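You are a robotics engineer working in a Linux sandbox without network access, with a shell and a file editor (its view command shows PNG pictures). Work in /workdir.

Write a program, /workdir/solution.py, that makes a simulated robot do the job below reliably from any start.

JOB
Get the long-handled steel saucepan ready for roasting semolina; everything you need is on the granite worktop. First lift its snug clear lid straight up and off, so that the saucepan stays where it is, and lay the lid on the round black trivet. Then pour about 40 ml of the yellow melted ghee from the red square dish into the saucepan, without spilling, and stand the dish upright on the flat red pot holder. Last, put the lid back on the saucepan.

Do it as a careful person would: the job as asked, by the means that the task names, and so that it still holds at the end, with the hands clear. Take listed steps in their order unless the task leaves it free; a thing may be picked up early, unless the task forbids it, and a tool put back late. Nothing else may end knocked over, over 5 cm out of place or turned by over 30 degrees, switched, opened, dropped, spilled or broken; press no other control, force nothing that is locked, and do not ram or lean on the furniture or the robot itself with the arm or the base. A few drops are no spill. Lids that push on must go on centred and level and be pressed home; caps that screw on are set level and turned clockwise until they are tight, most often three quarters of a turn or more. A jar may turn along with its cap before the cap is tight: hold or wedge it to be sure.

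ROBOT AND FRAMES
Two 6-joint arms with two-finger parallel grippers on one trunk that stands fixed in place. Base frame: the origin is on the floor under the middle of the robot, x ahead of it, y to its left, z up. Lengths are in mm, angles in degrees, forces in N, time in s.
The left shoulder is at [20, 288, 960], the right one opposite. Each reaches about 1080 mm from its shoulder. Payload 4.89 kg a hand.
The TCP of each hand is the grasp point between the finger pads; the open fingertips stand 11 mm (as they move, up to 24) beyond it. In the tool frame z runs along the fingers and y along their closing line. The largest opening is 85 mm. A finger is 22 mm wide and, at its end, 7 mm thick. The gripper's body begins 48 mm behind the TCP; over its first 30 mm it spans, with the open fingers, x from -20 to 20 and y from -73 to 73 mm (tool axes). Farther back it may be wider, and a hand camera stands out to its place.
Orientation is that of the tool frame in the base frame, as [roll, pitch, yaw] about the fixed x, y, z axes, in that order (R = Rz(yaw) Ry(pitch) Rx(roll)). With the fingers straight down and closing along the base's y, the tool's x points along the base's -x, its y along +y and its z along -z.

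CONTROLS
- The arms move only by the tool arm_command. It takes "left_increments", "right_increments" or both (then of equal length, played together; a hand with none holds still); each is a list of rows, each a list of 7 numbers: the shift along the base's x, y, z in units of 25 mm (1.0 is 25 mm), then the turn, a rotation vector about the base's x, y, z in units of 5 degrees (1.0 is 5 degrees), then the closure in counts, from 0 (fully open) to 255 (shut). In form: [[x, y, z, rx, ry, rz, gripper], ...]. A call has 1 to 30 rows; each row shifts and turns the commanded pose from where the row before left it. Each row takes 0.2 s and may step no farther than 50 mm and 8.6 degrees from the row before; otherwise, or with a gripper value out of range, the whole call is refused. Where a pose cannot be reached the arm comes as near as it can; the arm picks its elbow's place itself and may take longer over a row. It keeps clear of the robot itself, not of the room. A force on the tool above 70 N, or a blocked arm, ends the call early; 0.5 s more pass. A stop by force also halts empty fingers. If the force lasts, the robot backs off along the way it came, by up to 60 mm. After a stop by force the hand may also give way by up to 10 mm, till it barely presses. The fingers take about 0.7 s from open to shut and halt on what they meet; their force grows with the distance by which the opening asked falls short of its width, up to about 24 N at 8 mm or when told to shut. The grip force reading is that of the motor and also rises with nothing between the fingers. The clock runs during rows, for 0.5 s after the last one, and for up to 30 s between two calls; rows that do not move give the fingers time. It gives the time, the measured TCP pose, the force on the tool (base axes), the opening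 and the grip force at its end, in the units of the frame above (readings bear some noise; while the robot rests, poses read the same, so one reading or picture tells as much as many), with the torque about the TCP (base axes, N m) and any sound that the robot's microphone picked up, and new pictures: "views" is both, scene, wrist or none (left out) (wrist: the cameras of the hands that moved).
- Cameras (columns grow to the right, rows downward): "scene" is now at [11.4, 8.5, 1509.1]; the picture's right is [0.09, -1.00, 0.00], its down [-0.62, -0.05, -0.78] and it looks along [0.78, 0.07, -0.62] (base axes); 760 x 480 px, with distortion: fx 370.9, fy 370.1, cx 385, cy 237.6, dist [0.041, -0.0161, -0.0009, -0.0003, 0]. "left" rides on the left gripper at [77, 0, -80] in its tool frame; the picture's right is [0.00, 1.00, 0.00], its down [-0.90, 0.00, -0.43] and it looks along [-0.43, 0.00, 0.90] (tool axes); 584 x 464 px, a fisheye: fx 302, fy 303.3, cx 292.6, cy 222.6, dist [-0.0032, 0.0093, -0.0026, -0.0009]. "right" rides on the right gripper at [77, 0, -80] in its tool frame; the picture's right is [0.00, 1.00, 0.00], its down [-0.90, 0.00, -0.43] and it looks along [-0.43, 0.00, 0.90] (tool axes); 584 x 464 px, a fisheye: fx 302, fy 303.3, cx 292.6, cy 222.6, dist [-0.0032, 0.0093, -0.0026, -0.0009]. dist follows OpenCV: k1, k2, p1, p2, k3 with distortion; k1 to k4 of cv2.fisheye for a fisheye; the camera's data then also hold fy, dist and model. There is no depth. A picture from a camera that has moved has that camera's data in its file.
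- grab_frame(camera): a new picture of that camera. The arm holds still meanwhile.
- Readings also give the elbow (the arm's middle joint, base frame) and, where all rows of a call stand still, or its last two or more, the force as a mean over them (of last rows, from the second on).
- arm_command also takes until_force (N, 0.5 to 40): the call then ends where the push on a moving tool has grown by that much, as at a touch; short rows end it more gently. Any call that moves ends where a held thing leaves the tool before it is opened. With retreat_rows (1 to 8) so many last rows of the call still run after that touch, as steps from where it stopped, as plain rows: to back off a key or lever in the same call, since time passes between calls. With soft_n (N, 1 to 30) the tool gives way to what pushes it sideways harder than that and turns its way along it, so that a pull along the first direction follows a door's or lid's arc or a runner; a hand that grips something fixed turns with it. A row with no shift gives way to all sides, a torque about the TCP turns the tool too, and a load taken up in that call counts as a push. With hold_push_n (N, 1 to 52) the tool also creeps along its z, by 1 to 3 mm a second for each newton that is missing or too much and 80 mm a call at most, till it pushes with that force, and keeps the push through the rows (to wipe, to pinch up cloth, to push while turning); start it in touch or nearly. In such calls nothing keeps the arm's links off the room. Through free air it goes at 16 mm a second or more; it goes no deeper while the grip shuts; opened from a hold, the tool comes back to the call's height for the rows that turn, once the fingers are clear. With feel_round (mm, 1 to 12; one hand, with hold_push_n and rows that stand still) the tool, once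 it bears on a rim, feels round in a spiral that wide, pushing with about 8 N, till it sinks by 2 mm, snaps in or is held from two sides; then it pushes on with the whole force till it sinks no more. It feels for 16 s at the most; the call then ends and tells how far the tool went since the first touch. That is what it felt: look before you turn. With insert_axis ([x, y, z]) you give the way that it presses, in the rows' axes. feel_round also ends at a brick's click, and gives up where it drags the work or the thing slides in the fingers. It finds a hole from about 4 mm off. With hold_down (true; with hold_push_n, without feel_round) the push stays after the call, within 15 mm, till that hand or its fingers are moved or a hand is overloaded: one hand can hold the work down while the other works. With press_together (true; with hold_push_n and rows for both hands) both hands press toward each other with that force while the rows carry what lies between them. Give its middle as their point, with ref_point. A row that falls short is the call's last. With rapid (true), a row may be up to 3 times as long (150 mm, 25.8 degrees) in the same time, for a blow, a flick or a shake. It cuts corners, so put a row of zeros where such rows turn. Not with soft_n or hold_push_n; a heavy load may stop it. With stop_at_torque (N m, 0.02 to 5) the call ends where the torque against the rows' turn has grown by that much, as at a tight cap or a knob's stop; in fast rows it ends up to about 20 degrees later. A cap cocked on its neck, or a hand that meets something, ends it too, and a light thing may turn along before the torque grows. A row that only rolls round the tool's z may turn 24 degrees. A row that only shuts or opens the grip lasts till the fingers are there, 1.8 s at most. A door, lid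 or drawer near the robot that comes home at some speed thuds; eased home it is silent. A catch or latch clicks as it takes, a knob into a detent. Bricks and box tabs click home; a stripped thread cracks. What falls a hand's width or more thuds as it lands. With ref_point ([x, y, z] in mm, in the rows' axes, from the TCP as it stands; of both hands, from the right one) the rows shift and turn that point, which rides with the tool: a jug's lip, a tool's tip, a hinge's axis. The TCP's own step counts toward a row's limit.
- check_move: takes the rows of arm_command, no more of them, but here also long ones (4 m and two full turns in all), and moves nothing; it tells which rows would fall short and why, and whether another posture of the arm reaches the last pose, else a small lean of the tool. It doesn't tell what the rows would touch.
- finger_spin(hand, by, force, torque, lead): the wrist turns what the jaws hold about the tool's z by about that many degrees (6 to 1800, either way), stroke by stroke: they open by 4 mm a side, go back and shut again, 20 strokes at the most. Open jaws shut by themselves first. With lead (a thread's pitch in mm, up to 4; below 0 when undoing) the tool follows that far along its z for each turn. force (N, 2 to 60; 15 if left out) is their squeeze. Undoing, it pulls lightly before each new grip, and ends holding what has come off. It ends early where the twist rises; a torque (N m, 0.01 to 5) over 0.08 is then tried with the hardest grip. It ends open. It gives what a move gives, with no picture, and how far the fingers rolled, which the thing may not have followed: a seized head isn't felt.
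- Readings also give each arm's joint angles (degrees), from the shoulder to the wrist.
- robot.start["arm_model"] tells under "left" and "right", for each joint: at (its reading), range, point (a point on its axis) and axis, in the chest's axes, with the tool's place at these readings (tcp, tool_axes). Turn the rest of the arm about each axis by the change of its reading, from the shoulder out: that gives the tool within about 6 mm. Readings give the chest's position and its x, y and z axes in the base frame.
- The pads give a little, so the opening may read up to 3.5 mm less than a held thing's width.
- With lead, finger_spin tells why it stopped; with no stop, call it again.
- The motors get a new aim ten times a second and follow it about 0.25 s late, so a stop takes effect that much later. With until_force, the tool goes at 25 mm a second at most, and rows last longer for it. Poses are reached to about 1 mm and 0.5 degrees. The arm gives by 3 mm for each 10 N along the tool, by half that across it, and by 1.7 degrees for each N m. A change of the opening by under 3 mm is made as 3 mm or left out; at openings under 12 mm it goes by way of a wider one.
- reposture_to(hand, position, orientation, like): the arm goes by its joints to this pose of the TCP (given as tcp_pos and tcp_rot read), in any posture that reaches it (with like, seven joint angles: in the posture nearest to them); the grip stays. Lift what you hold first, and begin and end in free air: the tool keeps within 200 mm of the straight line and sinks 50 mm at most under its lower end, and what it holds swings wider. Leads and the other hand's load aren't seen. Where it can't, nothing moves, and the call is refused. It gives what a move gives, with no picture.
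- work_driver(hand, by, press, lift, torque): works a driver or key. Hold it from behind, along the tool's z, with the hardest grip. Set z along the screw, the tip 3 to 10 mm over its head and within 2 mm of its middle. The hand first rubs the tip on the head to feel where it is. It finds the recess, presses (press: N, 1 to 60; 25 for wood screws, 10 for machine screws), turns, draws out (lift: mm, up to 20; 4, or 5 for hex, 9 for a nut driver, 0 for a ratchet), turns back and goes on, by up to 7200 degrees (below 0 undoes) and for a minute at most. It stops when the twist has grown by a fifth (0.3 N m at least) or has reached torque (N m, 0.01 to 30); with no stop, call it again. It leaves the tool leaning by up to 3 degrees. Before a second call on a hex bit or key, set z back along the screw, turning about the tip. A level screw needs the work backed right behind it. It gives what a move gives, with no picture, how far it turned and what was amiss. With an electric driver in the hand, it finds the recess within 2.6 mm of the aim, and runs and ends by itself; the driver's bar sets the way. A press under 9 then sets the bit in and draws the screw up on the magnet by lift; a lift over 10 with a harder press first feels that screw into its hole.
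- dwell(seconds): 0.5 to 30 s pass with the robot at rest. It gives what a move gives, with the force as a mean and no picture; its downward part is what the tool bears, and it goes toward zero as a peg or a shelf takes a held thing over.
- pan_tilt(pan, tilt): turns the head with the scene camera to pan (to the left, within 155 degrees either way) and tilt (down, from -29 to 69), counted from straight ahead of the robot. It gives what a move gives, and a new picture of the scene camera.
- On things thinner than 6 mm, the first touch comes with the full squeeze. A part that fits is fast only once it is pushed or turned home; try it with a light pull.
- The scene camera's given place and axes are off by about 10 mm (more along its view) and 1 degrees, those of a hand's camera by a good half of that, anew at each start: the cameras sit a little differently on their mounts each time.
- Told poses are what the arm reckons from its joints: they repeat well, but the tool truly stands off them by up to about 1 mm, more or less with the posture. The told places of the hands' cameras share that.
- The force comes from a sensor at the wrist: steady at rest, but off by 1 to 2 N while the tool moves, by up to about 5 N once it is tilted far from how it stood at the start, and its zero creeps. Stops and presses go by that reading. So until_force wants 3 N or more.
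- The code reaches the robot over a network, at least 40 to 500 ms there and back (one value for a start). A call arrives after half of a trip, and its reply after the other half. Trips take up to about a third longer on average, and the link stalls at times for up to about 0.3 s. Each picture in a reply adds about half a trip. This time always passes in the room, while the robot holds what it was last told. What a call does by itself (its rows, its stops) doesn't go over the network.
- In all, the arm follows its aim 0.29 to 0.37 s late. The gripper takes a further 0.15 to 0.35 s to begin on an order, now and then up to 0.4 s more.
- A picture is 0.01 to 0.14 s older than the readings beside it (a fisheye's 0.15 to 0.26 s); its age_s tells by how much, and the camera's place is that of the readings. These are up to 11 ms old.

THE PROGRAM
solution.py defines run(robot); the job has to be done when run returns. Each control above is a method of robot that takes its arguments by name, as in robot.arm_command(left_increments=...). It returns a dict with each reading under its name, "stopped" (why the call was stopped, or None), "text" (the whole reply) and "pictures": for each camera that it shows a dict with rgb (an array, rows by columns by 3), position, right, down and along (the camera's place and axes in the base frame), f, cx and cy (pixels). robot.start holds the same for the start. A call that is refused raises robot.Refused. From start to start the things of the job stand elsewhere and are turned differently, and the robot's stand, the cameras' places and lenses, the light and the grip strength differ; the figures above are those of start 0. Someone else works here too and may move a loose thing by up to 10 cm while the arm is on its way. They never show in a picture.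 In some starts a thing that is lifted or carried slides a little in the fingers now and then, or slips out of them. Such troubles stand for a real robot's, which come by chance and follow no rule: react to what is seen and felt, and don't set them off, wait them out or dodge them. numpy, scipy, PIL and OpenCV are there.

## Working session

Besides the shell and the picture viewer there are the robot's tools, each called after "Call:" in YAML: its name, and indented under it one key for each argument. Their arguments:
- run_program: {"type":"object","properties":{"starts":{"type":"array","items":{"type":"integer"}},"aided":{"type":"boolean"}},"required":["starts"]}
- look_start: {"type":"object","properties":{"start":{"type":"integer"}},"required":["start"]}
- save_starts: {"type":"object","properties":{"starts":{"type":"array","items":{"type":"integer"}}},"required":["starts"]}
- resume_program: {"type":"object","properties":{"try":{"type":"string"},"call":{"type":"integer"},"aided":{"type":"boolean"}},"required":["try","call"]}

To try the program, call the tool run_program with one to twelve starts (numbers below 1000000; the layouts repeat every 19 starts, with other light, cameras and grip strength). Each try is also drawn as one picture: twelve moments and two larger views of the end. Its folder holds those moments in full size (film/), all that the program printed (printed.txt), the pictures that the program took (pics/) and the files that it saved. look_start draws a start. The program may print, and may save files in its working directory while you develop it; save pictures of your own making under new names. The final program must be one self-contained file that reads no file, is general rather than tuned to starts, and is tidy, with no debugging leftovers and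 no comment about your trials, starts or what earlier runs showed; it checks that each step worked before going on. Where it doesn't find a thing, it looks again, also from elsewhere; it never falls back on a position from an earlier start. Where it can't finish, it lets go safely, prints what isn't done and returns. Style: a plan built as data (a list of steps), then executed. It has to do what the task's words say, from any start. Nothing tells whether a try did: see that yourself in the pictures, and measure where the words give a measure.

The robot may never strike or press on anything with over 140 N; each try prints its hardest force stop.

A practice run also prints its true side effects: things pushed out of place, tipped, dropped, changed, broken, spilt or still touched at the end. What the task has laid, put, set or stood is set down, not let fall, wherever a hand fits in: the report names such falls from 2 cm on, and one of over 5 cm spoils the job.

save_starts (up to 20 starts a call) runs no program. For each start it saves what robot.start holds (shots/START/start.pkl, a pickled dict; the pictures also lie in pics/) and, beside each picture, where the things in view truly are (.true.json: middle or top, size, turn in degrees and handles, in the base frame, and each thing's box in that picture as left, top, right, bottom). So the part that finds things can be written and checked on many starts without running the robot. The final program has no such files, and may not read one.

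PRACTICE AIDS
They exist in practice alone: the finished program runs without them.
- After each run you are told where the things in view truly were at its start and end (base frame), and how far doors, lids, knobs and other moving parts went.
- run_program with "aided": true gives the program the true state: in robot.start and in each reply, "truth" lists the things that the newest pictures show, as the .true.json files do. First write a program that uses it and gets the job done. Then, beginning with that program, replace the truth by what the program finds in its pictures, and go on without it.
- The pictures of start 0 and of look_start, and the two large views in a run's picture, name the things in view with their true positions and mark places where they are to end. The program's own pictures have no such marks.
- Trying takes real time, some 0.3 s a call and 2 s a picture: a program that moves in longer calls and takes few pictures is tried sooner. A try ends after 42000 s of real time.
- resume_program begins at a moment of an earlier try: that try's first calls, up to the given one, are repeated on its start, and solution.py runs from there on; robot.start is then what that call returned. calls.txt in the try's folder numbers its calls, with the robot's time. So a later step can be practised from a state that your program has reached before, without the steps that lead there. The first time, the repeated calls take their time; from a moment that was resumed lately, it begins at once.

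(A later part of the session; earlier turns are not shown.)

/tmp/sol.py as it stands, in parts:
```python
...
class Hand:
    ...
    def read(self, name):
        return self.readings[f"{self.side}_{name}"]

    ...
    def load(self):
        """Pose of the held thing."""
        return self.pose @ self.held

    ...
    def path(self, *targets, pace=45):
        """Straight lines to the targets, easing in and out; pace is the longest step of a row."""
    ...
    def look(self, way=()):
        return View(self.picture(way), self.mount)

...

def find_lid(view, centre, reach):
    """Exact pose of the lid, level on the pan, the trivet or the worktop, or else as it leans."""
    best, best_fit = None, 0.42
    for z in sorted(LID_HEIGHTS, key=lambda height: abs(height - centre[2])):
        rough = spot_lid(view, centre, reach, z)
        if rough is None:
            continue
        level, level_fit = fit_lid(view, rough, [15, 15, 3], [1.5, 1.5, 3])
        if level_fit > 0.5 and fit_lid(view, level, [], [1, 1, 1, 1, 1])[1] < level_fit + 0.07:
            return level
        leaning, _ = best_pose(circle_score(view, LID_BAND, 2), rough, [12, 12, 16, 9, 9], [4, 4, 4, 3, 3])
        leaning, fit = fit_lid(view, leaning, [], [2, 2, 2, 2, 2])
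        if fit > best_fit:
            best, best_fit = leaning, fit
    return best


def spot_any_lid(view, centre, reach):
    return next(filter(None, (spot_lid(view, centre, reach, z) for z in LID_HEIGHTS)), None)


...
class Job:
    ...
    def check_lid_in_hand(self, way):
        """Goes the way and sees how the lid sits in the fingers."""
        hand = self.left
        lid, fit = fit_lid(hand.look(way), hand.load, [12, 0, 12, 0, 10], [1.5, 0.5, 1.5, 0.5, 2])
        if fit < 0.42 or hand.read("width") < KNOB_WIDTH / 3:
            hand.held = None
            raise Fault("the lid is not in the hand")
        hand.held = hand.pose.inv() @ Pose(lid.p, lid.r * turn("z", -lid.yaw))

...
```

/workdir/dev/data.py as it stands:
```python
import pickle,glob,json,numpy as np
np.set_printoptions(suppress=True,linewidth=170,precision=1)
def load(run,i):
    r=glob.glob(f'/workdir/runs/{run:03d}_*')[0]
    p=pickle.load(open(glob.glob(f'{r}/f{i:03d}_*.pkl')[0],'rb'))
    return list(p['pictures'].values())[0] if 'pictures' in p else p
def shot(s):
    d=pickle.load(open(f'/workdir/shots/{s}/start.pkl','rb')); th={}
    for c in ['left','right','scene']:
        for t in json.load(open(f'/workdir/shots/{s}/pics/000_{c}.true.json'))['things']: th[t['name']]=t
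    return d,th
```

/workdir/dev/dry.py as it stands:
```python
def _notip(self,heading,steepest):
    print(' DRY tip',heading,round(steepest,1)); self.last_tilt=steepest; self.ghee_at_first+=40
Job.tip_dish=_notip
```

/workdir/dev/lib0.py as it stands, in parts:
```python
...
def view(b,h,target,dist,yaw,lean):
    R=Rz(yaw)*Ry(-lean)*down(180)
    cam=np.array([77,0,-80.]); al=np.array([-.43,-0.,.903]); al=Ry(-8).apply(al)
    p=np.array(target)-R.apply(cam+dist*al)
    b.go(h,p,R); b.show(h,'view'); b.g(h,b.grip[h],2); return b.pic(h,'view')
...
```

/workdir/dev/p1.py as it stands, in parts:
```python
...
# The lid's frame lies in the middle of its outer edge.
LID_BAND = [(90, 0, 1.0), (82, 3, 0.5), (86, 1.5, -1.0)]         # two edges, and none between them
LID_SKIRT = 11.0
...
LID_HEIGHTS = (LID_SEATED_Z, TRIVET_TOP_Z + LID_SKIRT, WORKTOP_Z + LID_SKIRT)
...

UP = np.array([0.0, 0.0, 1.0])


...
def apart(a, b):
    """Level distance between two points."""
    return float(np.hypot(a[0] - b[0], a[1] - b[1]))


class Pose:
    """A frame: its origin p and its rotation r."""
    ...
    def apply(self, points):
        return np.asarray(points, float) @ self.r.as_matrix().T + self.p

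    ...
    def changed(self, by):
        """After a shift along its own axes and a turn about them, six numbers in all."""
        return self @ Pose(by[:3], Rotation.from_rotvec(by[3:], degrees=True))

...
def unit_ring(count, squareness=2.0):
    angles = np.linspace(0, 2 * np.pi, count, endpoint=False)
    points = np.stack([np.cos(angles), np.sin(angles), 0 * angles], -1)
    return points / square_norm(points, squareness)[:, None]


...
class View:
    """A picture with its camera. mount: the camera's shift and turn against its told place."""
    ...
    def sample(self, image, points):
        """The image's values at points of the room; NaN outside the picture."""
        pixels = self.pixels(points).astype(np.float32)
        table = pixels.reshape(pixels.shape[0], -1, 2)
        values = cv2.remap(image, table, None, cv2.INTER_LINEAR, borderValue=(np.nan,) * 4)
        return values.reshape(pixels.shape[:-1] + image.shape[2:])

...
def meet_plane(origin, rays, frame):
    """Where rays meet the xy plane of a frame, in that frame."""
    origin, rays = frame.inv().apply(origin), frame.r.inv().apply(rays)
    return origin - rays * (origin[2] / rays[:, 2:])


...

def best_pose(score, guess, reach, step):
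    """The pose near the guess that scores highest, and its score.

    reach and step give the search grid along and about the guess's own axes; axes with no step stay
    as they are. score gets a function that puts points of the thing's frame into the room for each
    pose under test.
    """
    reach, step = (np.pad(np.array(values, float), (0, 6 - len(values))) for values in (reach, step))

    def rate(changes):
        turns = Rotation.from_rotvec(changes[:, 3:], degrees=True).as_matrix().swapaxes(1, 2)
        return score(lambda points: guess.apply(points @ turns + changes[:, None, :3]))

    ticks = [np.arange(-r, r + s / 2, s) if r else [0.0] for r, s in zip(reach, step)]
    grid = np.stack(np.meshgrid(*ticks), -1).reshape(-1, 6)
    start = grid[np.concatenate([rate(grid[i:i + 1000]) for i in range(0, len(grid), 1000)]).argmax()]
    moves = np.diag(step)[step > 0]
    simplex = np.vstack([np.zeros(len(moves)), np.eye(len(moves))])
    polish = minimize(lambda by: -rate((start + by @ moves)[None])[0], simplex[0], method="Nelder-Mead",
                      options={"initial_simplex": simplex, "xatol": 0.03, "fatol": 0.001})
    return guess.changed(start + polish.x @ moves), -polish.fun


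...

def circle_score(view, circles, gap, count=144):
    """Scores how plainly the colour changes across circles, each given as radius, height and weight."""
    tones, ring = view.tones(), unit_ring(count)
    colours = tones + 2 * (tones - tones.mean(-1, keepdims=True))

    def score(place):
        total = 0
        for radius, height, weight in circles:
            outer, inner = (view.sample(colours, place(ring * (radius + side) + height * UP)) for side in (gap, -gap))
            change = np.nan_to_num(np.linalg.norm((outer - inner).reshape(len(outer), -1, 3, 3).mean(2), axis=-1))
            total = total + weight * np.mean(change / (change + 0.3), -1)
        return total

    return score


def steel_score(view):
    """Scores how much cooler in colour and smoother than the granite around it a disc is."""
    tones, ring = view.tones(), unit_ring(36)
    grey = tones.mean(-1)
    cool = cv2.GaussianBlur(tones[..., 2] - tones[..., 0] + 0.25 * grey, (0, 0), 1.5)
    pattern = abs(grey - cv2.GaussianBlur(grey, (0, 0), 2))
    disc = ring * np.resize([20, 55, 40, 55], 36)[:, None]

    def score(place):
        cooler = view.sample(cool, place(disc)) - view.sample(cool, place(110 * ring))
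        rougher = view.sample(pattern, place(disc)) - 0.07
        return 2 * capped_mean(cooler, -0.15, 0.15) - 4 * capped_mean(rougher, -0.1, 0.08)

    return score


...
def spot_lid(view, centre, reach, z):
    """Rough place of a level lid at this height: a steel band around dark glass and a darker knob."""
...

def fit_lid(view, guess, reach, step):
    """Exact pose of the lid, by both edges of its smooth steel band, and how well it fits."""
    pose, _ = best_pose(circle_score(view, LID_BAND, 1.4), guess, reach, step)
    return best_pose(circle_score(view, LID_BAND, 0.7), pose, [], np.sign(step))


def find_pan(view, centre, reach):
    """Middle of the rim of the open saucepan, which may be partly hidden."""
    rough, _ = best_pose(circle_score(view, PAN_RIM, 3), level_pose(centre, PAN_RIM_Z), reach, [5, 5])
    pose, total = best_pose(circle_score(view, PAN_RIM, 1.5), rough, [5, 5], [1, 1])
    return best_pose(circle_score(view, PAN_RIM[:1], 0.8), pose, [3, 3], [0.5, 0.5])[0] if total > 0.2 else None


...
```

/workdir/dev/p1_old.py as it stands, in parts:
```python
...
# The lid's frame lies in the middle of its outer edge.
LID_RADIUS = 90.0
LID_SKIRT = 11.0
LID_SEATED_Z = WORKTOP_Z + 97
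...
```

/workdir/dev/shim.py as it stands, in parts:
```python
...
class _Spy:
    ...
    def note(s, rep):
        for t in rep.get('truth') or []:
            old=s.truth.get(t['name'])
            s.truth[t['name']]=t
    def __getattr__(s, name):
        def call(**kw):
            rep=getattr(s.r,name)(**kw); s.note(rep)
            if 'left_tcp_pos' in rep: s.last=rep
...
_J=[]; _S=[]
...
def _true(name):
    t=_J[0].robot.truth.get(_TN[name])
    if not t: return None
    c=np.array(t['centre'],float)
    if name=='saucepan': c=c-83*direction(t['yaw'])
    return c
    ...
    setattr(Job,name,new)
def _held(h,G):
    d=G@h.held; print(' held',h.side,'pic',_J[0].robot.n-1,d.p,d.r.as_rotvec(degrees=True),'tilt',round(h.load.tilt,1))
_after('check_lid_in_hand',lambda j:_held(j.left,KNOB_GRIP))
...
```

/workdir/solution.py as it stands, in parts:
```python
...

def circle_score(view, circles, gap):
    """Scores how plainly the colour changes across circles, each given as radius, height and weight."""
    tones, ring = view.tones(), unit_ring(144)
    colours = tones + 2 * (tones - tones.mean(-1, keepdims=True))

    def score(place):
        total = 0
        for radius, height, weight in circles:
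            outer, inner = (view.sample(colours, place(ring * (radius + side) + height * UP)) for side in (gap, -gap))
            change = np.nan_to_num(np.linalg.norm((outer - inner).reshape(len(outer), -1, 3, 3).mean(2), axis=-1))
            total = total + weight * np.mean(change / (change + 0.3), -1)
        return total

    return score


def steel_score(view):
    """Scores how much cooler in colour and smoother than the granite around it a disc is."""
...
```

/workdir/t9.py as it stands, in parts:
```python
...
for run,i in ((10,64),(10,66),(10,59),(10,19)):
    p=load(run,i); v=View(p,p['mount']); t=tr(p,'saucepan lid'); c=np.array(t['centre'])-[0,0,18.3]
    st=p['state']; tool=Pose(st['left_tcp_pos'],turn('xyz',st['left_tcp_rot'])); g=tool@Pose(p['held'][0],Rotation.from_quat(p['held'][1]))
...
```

View /tmp/m.png

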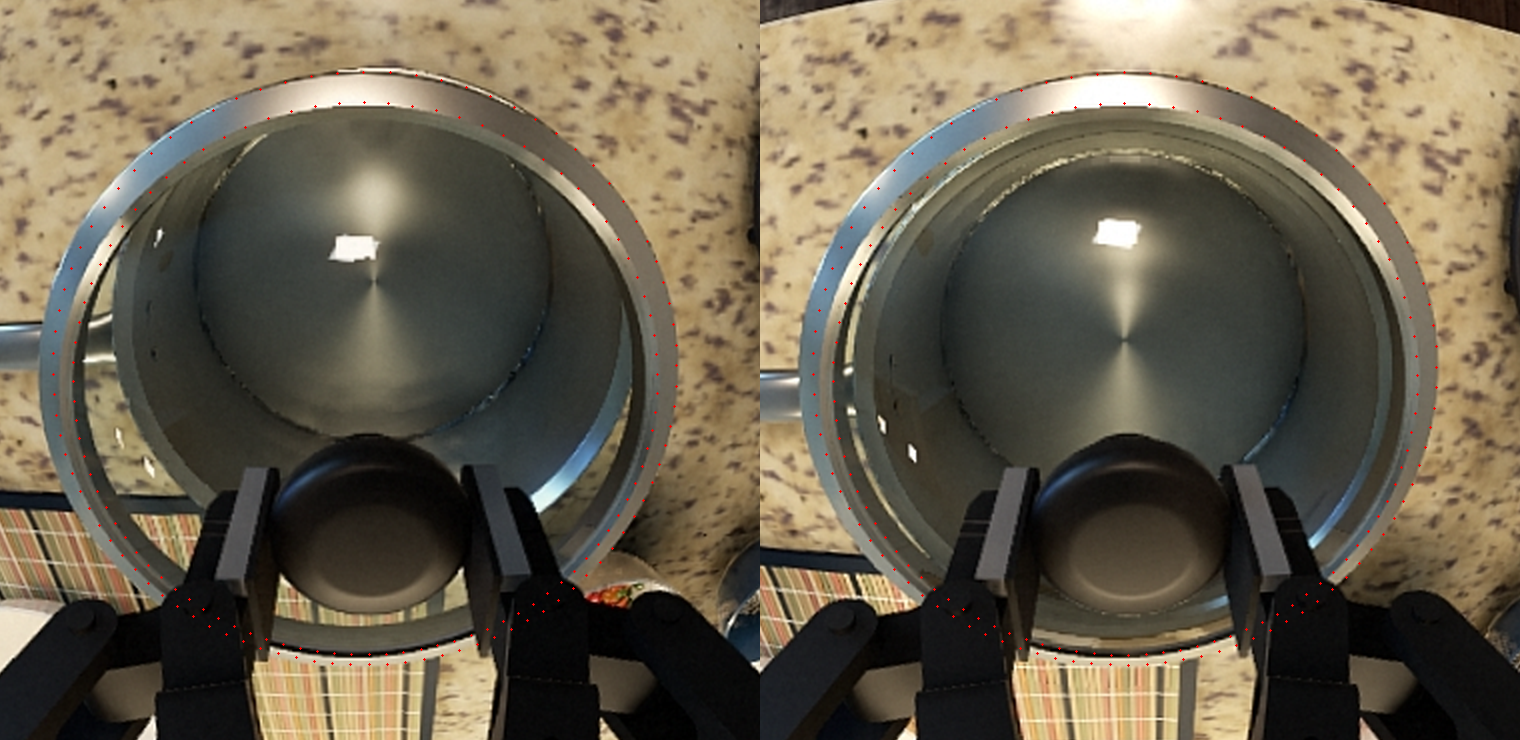

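```bash
cd /workdir; python - <<'E'
p='/workdir/dev/p1.py'; s=open(p).read()
a=s.index('def circle_score('); b=s.index('def steel_score(')
s=s[:a]+'''def circle_score(view, circles, gap):
    """Scores, sector by sector, how plainly the colour changes across circles (radius, height, weight)."""
    tones, ring = view.tones(), unit_ring(3 * SECTORS)
    colours = tones + 2 * (tones - tones.mean(-1, keepdims=True))

    def score(place):
        total = 0
        for radius, height, weight in circles:
            outer, inner = (view.sample(colours, place(ring * (radius + side) + height * UP)) for side in (gap, -gap))
            change = np.nan_to_num(np.linalg.norm((outer - inner).reshape(-1, SECTORS, 3, 3).mean(2), axis=-1))
            total = total + weight * change / (change + 0.3)
        return total

    return score


'''+s[b:]
a=s.index('def fit_lid('); b=s.index('def find_pan(')
s=s[:a]+'''def fit_lid(view, pose):
    """Exact pose of the lid near a rough one, by both edges of its smooth steel band, and how well it fits.

    Shifts and tilts seem to move the band's sectors in and out in five patterns; all their mixtures are tried.
    """
    ring, eye = unit_ring(3 * SECTORS), view.camera.p
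    offsets = np.arange(-28, 28.1, 0.25)
    for reach, step, gap in (([9, 9, 7, 3, 3], 1.0, 1.2), ([2, 2, 2, 1, 1], 0.33, 0.8)):
        edges = [meet_plane(eye, pose.changed(by).apply(LID_RADIUS * ring[1::3]) - eye, pose) for by in np.eye(6)[:5]]
        patterns, per_change = np.linalg.qr(np.linalg.norm(edges, axis=-1).T - LID_RADIUS)
        table = circle_score(view, LID_BAND, gap)(lambda points: pose.apply(points + offsets[:, None, None] * ring))
        mixtures = search_grid(reach, [step] * 5) * np.sqrt(SECTORS)
        rows = np.clip(np.rint(4 * (mixtures @ patterns.T - offsets[0])), 0, len(offsets) - 1).astype(int)
        best = mixtures[table[rows, np.arange(SECTORS)].sum(1).argmax()]
        pose = pose.changed([*np.linalg.solve(per_change, best), 0])
    return best_pose(circle_score(view, LID_BAND, 0.7), pose, [], [0.5] * 5)


'''+s[b:]
s=s.replace('''def best_pose(score, guess, reach, step):''','''def search_grid(reach, step):
    ticks = [np.arange(-r, r + s / 2, s) if r else [0.0] for r, s in zip(reach, step)]
    return np.stack(np.meshgrid(*ticks), -1).reshape(-1, len(ticks))


def best_pose(score, guess, reach, step):''')
s=s.replace('''        return score(lambda points: guess.apply(points @ turns + changes[:, None, :3]))

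    ticks = [np.arange(-r, r + s / 2, s) if r else [0.0] for r, s in zip(reach, step)]
    grid = np.stack(np.meshgrid(*ticks), -1).reshape(-1, 6)
''','''        scores = score(lambda points: guess.apply(points @ turns + changes[:, None, :3]))
        return scores.reshape(len(changes), -1).mean(1)

    grid = search_grid(reach, step)
''')
s=s.replace('''LID_BAND = [(90, 0, 1.0), (82, 3, 0.5), (86, 1.5, -1.0)]         # two edges, and none between them''','''LID_RADIUS = 90.0
LID_BAND = [(LID_RADIUS, 0, 1.0), (82, 3, 0.5), (86, 1.5, -1.0)]     # two edges, and none between them''')
s=s.replace('''UP = np.array([0.0, 0.0, 1.0])
''','''SECTORS = 48                         # into which a circle in a picture is divided
UP = np.array([0.0, 0.0, 1.0])
''')
open(p,'w').write(s)
p='/workdir/dev/p2.py'; s=open(p).read()
a=s.index('def find_lid('); b=s.index('def spot_any_lid(')
s=s[:a]+'''def find_lid(view, centre, reach):
    """Exact pose of the lid on the pan, the trivet or the worktop."""
    spots = filter(None, (spot_lid(view, centre, reach, z) for z in LID_HEIGHTS))
    lid, fit = max((fit_lid(view, rough) for rough in spots), key=lambda found: found[1], default=(None, 0))
    return lid if fit > LID_FIT else None


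'''+s[b:]
s=s.replace('''        lid, fit = fit_lid(hand.look(way), hand.load, [12, 0, 12, 0, 10], [1.5, 0.5, 1.5, 0.5, 2])
        if fit < 0.42 or''','''        lid, fit = fit_lid(hand.look(way), hand.load)
        if fit < LID_FIT or''')
open(p,'w').write(s)
p='/workdir/dev/p1.py'; s=open(p).read()
s=s.replace('''SECTORS = 48 ''','''LID_FIT = 0.45                       # the least score of a true lid
SECTORS = 48 ''')
open(p,'w').write(s)
E
cat dev/p1.py dev/p2.py > /tmp/sol.py; cat > t8.py <<'E'
import sys,time,glob; sys.path.insert(0,'dev'); sys.path.insert(0,'/tmp')
from data import *
from sol import *
def tr(p,n): return [t for t in p['truth'] if t['name']==n][0]
np.set_printoptions(precision=1,linewidth=200)
rng=np.random.default_rng(0)
L=[(10,i) for i in (12,14,15,16,22,24,38,46,54,55,56,61,62,63,68)]+[(8,i) for i in (12,14,19,29,30,35)]
for run,i in L:
    p=load(run,i); v=View(p,p['mount']); t=tr(p,'saucepan lid'); c=np.array(t['centre'])-[0,0,18.3]
    t0=time.process_time(); b=find_lid(v,c+[5,-7,0],[140,140]); dt=time.process_time()-t0
    fs=[(z,round(fit_lid(v,r)[1],2)) for z in LID_HEIGHTS for r in [spot_lid(v,c,[140,140],z)] if r]
    print(run,i,'true tilt',t['tilt'],b.p-c,b.r.as_rotvec(degrees=True),fs,'cpu %.1f'%dt)
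print('in hand')
for run,i in [(10,i) for i in (17,18,19,25,27,33,35,41,43,49,51,57,59,64,65,66,67)]+[(8,i) for i in (15,16,17,18,31,32,33,34)]:
    p=load(run,i); v=View(p,p['mount']); t=tr(p,'saucepan lid'); c=np.array(t['centre'])-[0,0,18.3]
    out=[]
    for k in range(3):
        g=Pose(c).changed([*rng.uniform(-7,7,3),*rng.uniform(-5,5,2),0]); b,f=fit_lid(v,g); out.append(f'{b.p-c} {b.tilt:.1f} {f:.2f}')
    print(run,i,t['tilt'],*out,sep=' | ')
E
python t8.py
```

```text
10 12 true tilt 0 [ 1.2  0.1 -1.6] [ 0.   0.4 -0. ] [(997.0, np.float64(0.75)), (929.0, np.float64(0.27)), (911.0, np.float64(0.17))] cpu 1.8
10 14 true tilt 0 [ 0.2 -0.1  0.8] [0.1 0.  0. ] [(997.0, np.float64(0.79)), (929.0, np.float64(0.31)), (911.0, np.float64(0.22))] cpu 1.7
10 15 true tilt 0 [ 0.1 -0.3  0.5] [-0.1  0.2  0. ] [(997.0, np.float64(0.74)), (929.0, np.float64(0.2)), (911.0, np.float64(0.22))] cpu 1.8
10 16 true tilt 0 [ 0.2 -0.6  1. ] [ 0.8  0.4 -0. ] [(997.0, np.float64(0.77)), (929.0, np.float64(0.35)), (911.0, np.float64(0.22))] cpu 1.6
10 22 true tilt 0 [-0.1 -0.8  0.3] [ 0.6 -0.2  0. ] [(997.0, np.float64(0.8)), (929.0, np.float64(0.21)), (911.0, np.float64(0.24))] cpu 1.6
10 24 true tilt 0 [-0.  -0.7  0.5] [ 1.2 -0.2  0. ] [(997.0, np.float64(0.77)), (929.0, np.float64(0.32)), (911.0, np.float64(0.18))] cpu 1.7
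10 38 true tilt 0 [ 0.6 -0.4  0.3] [0.5 0.5 0. ] [(997.0, np.float64(0.79)), (929.0, np.float64(0.33)), (911.0, np.float64(0.2))] cpu 1.6
10 46 true tilt 0 [-0.2  0.   0.7] [ 0.2  1.2 -0. ] [(997.0, np.float64(0.78)), (929.0, np.float64(0.29)), (911.0, np.float64(0.21))] cpu 1.6
10 54 true tilt 4 [-0.8 -1.8  0.1] [-3.1  2.4  0. ] [(997.0, np.float64(0.88)), (929.0, np.float64(0.3)), (911.0, np.float64(0.24))] cpu 1.5
10 55 true tilt 4 [-0.9 -1.6 -0.2] [-3.2  2.  -0.1] [(997.0, np.float64(0.84)), (929.0, np.float64(0.22)), (911.0, np.float64(0.2))] cpu 1.6
10 56 true tilt 4 [-0.7 -1.   0.2] [-3.7  2.4 -0.1] [(997.0, np.float64(0.83)), (929.0, np.float64(0.24)), (911.0, np.float64(0.18))] cpu 1.5
10 61 true tilt 3 [ 0.5 -0.5  1.1] [-1.3 -2.3 -0. ] [(997.0, np.float64(0.83)), (929.0, np.float64(0.39)), (911.0, np.float64(0.32))] cpu 1.5
10 62 true tilt 3 [ 0.6 -0.2  0.9] [-1.7 -1.8 -0. ] [(997.0, np.float64(0.82)), (929.0, np.float64(0.23)), (911.0, np.float64(0.17))] cpu 1.5
10 63 true tilt 3 [ 0.4 -0.4  1.1] [-1.3 -2.5 -0. ] [(997.0, np.float64(0.82)), (929.0, np.float64(0.32)), (911.0, np.float64(0.28))] cpu 1.6
10 68 true tilt 0 [ 0.4 -0.5  1. ] [ 0.2 -0.1  0. ] [(997.0, np.float64(0.79)), (929.0, np.float64(0.31)), (911.0, np.float64(0.19))] cpu 1.6
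8 12 true tilt 0 [ 0.1 -0.3 -0.6] [-0.   0.3  0. ] [(997.0, np.float64(0.67)), (929.0, np.float64(0.23)), (911.0, np.float64(0.2))] cpu 1.5
8 14 true tilt 0 [-0.2 -0.5  0.1] [0.1 0.  0. ] [(997.0, np.float64(0.74)), (929.0, np.float64(0.21)), (911.0, np.float64(0.23))] cpu 1.5
8 19 true tilt 0 [-0.2 -0.7  0. ] [0.6 0.2 0. ] [(997.0, np.float64(0.14)), (929.0, np.float64(0.75)), (911.0, np.float64(0.75))] cpu 1.5
8 29 true tilt 0 [-0.4 -0.5  0.1] [0.6 0.3 0. ] [(997.0, np.float64(0.14)), (929.0, np.float64(0.72)), (911.0, np.float64(0.72))] cpu 1.6
8 30 true tilt 0 [-0.2 -0.4  0.2] [0.4 0.1 0. ] [(997.0, np.float64(0.18)), (929.0, np.float64(0.75)), (911.0, np.float64(0.64))] cpu 1.6
8 35 true tilt 0 [ 0.1 -0.  -0.4] [-0.   0.2  0. ] [(997.0, np.float64(0.69)), (929.0, np.float64(0.22)), (911.0, np.float64(0.19))] cpu 1.6
in hand
10 | 17 | 0 | [0.  0.1 0.9] 0.6 0.74 | [-0.1  0.5  0.8] 0.3 0.74 | [-0.1  1.1  0.3] 2.8 0.61
10 | 18 | 0 | [-0.4 -0.4  1.1] 0.3 0.74 | [-0.7 -0.4  1.1] 0.1 0.74 | [-0.4 -0.4  1.1] 0.4 0.74
10 | 19 | 0 | [ 0.2 -0.3  0.7] 0.2 0.75 | [-0.1 -0.3  0.7] 0.4 0.76 | [ 0.  -0.2  0.7] 0.3 0.75
10 | 25 | 0 | [ 0.2 -0.1  1.1] 0.7 0.76 | [1.  0.2 1.2] 0.0 0.76 | [0.2 0.2 1.2] 0.6 0.76
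10 | 27 | 0 | [-0.6  0.3  1.3] 0.2 0.77 | [-1.1  0.1  1.2] 0.6 0.78 | [-0.4  0.6  1.5] 0.2 0.77
10 | 33 | 0 | [-0.3 -0.7  0.8] 0.7 0.73 | [-0.5 -0.1  0.6] 1.0 0.73 | [0.2 0.3 1. ] 0.6 0.73
10 | 35 | 0 | [ 0.3 -0.8  1. ] 0.9 0.74 | [ 0.1 -0.8  0.9] 0.8 0.74 | [ 0.1 -0.7  1.1] 0.8 0.74
10 | 41 | 0 | [-0.7 -0.3  1.1] 0.4 0.76 | [-0.6  0.4  1.2] 0.5 0.74 | [ 0.1 -0.   1.4] 0.4 0.74
10 | 43 | 0 | [0.2 0.  0.6] 0.7 0.76 | [-0.5  0.   0.5] 0.1 0.78 | [-0.5  0.1  0.5] 0.1 0.78
10 | 49 | 0 | [0.2 0.8 0.9] 0.8 0.73 | [-0.6  0.5  1. ] 0.5 0.74 | [-0.8 -0.1  0.9] 0.1 0.74
10 | 51 | 0 | [-0.3 -0.9  0.8] 0.2 0.76 | [-0.  -0.9  1. ] 0.4 0.75 | [-0.2 -0.4  0.9] 0.3 0.75
10 | 57 | 2 | [-0.7 -0.9  0.8] 2.4 0.75 | [-0.5 -0.9  1. ] 2.5 0.75 | [-0.5 -1.   1.1] 2.5 0.75
10 | 59 | 4 | [-1.2 -0.5  1.3] 4.1 0.76 | [-1.4 -0.5  1.1] 3.8 0.77 | [-1.4 -0.6  1.1] 3.8 0.77
10 | 64 | 3 | [ 0.3 -0.8  1.1] 3.6 0.76 | [ 0.7 -0.9  1.5] 3.2 0.75 | [ 0.4 -0.9  1.2] 3.5 0.76
10 | 65 | 4 | [-1.  -0.7  0.7] 3.8 0.72 | [-1.8 -0.7  0.3] 3.2 0.73 | [-1.8 -0.5  0.2] 3.2 0.73
10 | 66 | 4 | [-2.1 -0.1  0.7] 3.6 0.75 | [-1.8 -0.6  1. ] 3.8 0.74 | [-2.  -0.2  0.8] 3.7 0.75
10 | 67 | 2 | [-0.4 -0.5  0.9] 2.4 0.74 | [-0.5 -0.3  0.8] 2.4 0.74 | [ 0.4 -0.6  0.9] 2.8 0.73
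8 | 15 | 0 | [ 0.6 -0.6  0.8] 0.1 0.72 | [ 0.5 -0.7  0.8] 0.1 0.72 | [ 0.6 -0.6  0.9] 0.1 0.71
8 | 16 | 0 | [ 0.1 -0.6  0.2] 0.6 0.67 | [-0.  -0.7 -0. ] 0.2 0.68 | [-0.  -0.5 -0.1] 0.4 0.68
8 | 17 | 0 | [-0.  -0.6  0.7] 0.7 0.66 | [ 0.  -0.5  0.5] 0.6 0.66 | [-0.2 -0.6  0.3] 0.6 0.66
8 | 18 | 1 | [-0.   0.4  0.5] 1.1 0.65 | [-0.2  0.   0.3] 0.7 0.65 | [-0.1 -0.1  0.5] 0.5 0.65
8 | 31 | 0 | [ 0.3  0.1 -0.1] 0.2 0.67 | [ 0.4  0.1 -0. ] 0.2 0.67 | [-0.  -0.1 -0.5] 0.4 0.67
8 | 32 | 0 | [-0.7  0.  -0.4] 0.2 0.70 | [-0.3 -0.2 -0.3] 0.2 0.69 | [-0.7 -0.1 -0.3] 0.1 0.69
8 | 33 | 0 | [ 0.5 -0.1  0.7] 0.4 0.70 | [0.7 0.5 0.7] 0.4 0.70 | [0.  0.2 0.4] 0.2 0.70
8 | 34 | 0 | [-0.  -0.4  0.4] 0.6 0.71 | [-0.1 -0.6  0.3] 0.7 0.70 | [ 0.2 -0.1  0.5] 0.5 0.70
```

```bash
cd /workdir; python - <<'E'
p='/workdir/dev/p2.py'; s=open(p).read()
a=s.index('def find_lid('); b=s.index('def spot_any_lid(')
s=s[:a]+'''def find_lid(view, centre, reach):
    """Exact pose of the lid on the pan, the trivet or the worktop."""
    heights = sorted(LID_HEIGHTS, key=lambda z: abs(z - centre[2]))
    fits = (fit_lid(view, rough) for rough in filter(None, (spot_lid(view, centre, reach, z) for z in heights)))
    return next((lid for lid, fit in fits if fit > LID_FIT), None)


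'''+s[b:]
open(p,'w').write(s)
p='/workdir/dev/p1.py'; s=open(p).read()
s=s.replace("LID_FIT = 0.45 ","LID_FIT = 0.48 ")
open(p,'w').write(s)
p='/workdir/dev/shim.py'; s=open(p).read()
s=s.replace('''            s.truth[t['name']]=t
''','''            s.truth[t['name']]=t
            held=_J and ((t['name']=='saucepan lid' and _J[0].left.held) or (t['name']=='red square dish' and _J[0].right.held))
            if old and not held and (apart(old['centre'],t['centre'])>7 or abs(old['centre'][2]-t['centre'][2])>30): print(' MOVED',t['name'],old['centre'],old['yaw'],'->',t['centre'],t['yaw'],'tilt',t['tilt'],'time',rep.get('time_s'))
''')
s=s.replace("def _held(h,G):\n    d=G@h.held;","def _held(h,G):\n    d=G@h.held; t=_true('lid' if h.side=='left' else 'dish');")
s=s.replace("'tilt',round(h.load.tilt,1))","'tilt',round(h.load.tilt,1),'err',t is not None and h.load.apply([0,0,-25.3 if h.side=='right' else 18.3])-t,_S[-1])")
open(p,'w').write(s)
E
cat dev/p1.py dev/p2.py dev/shim.py dev/dry.py > solution.py; python -c "import solution"
```

```text
(no output)
```

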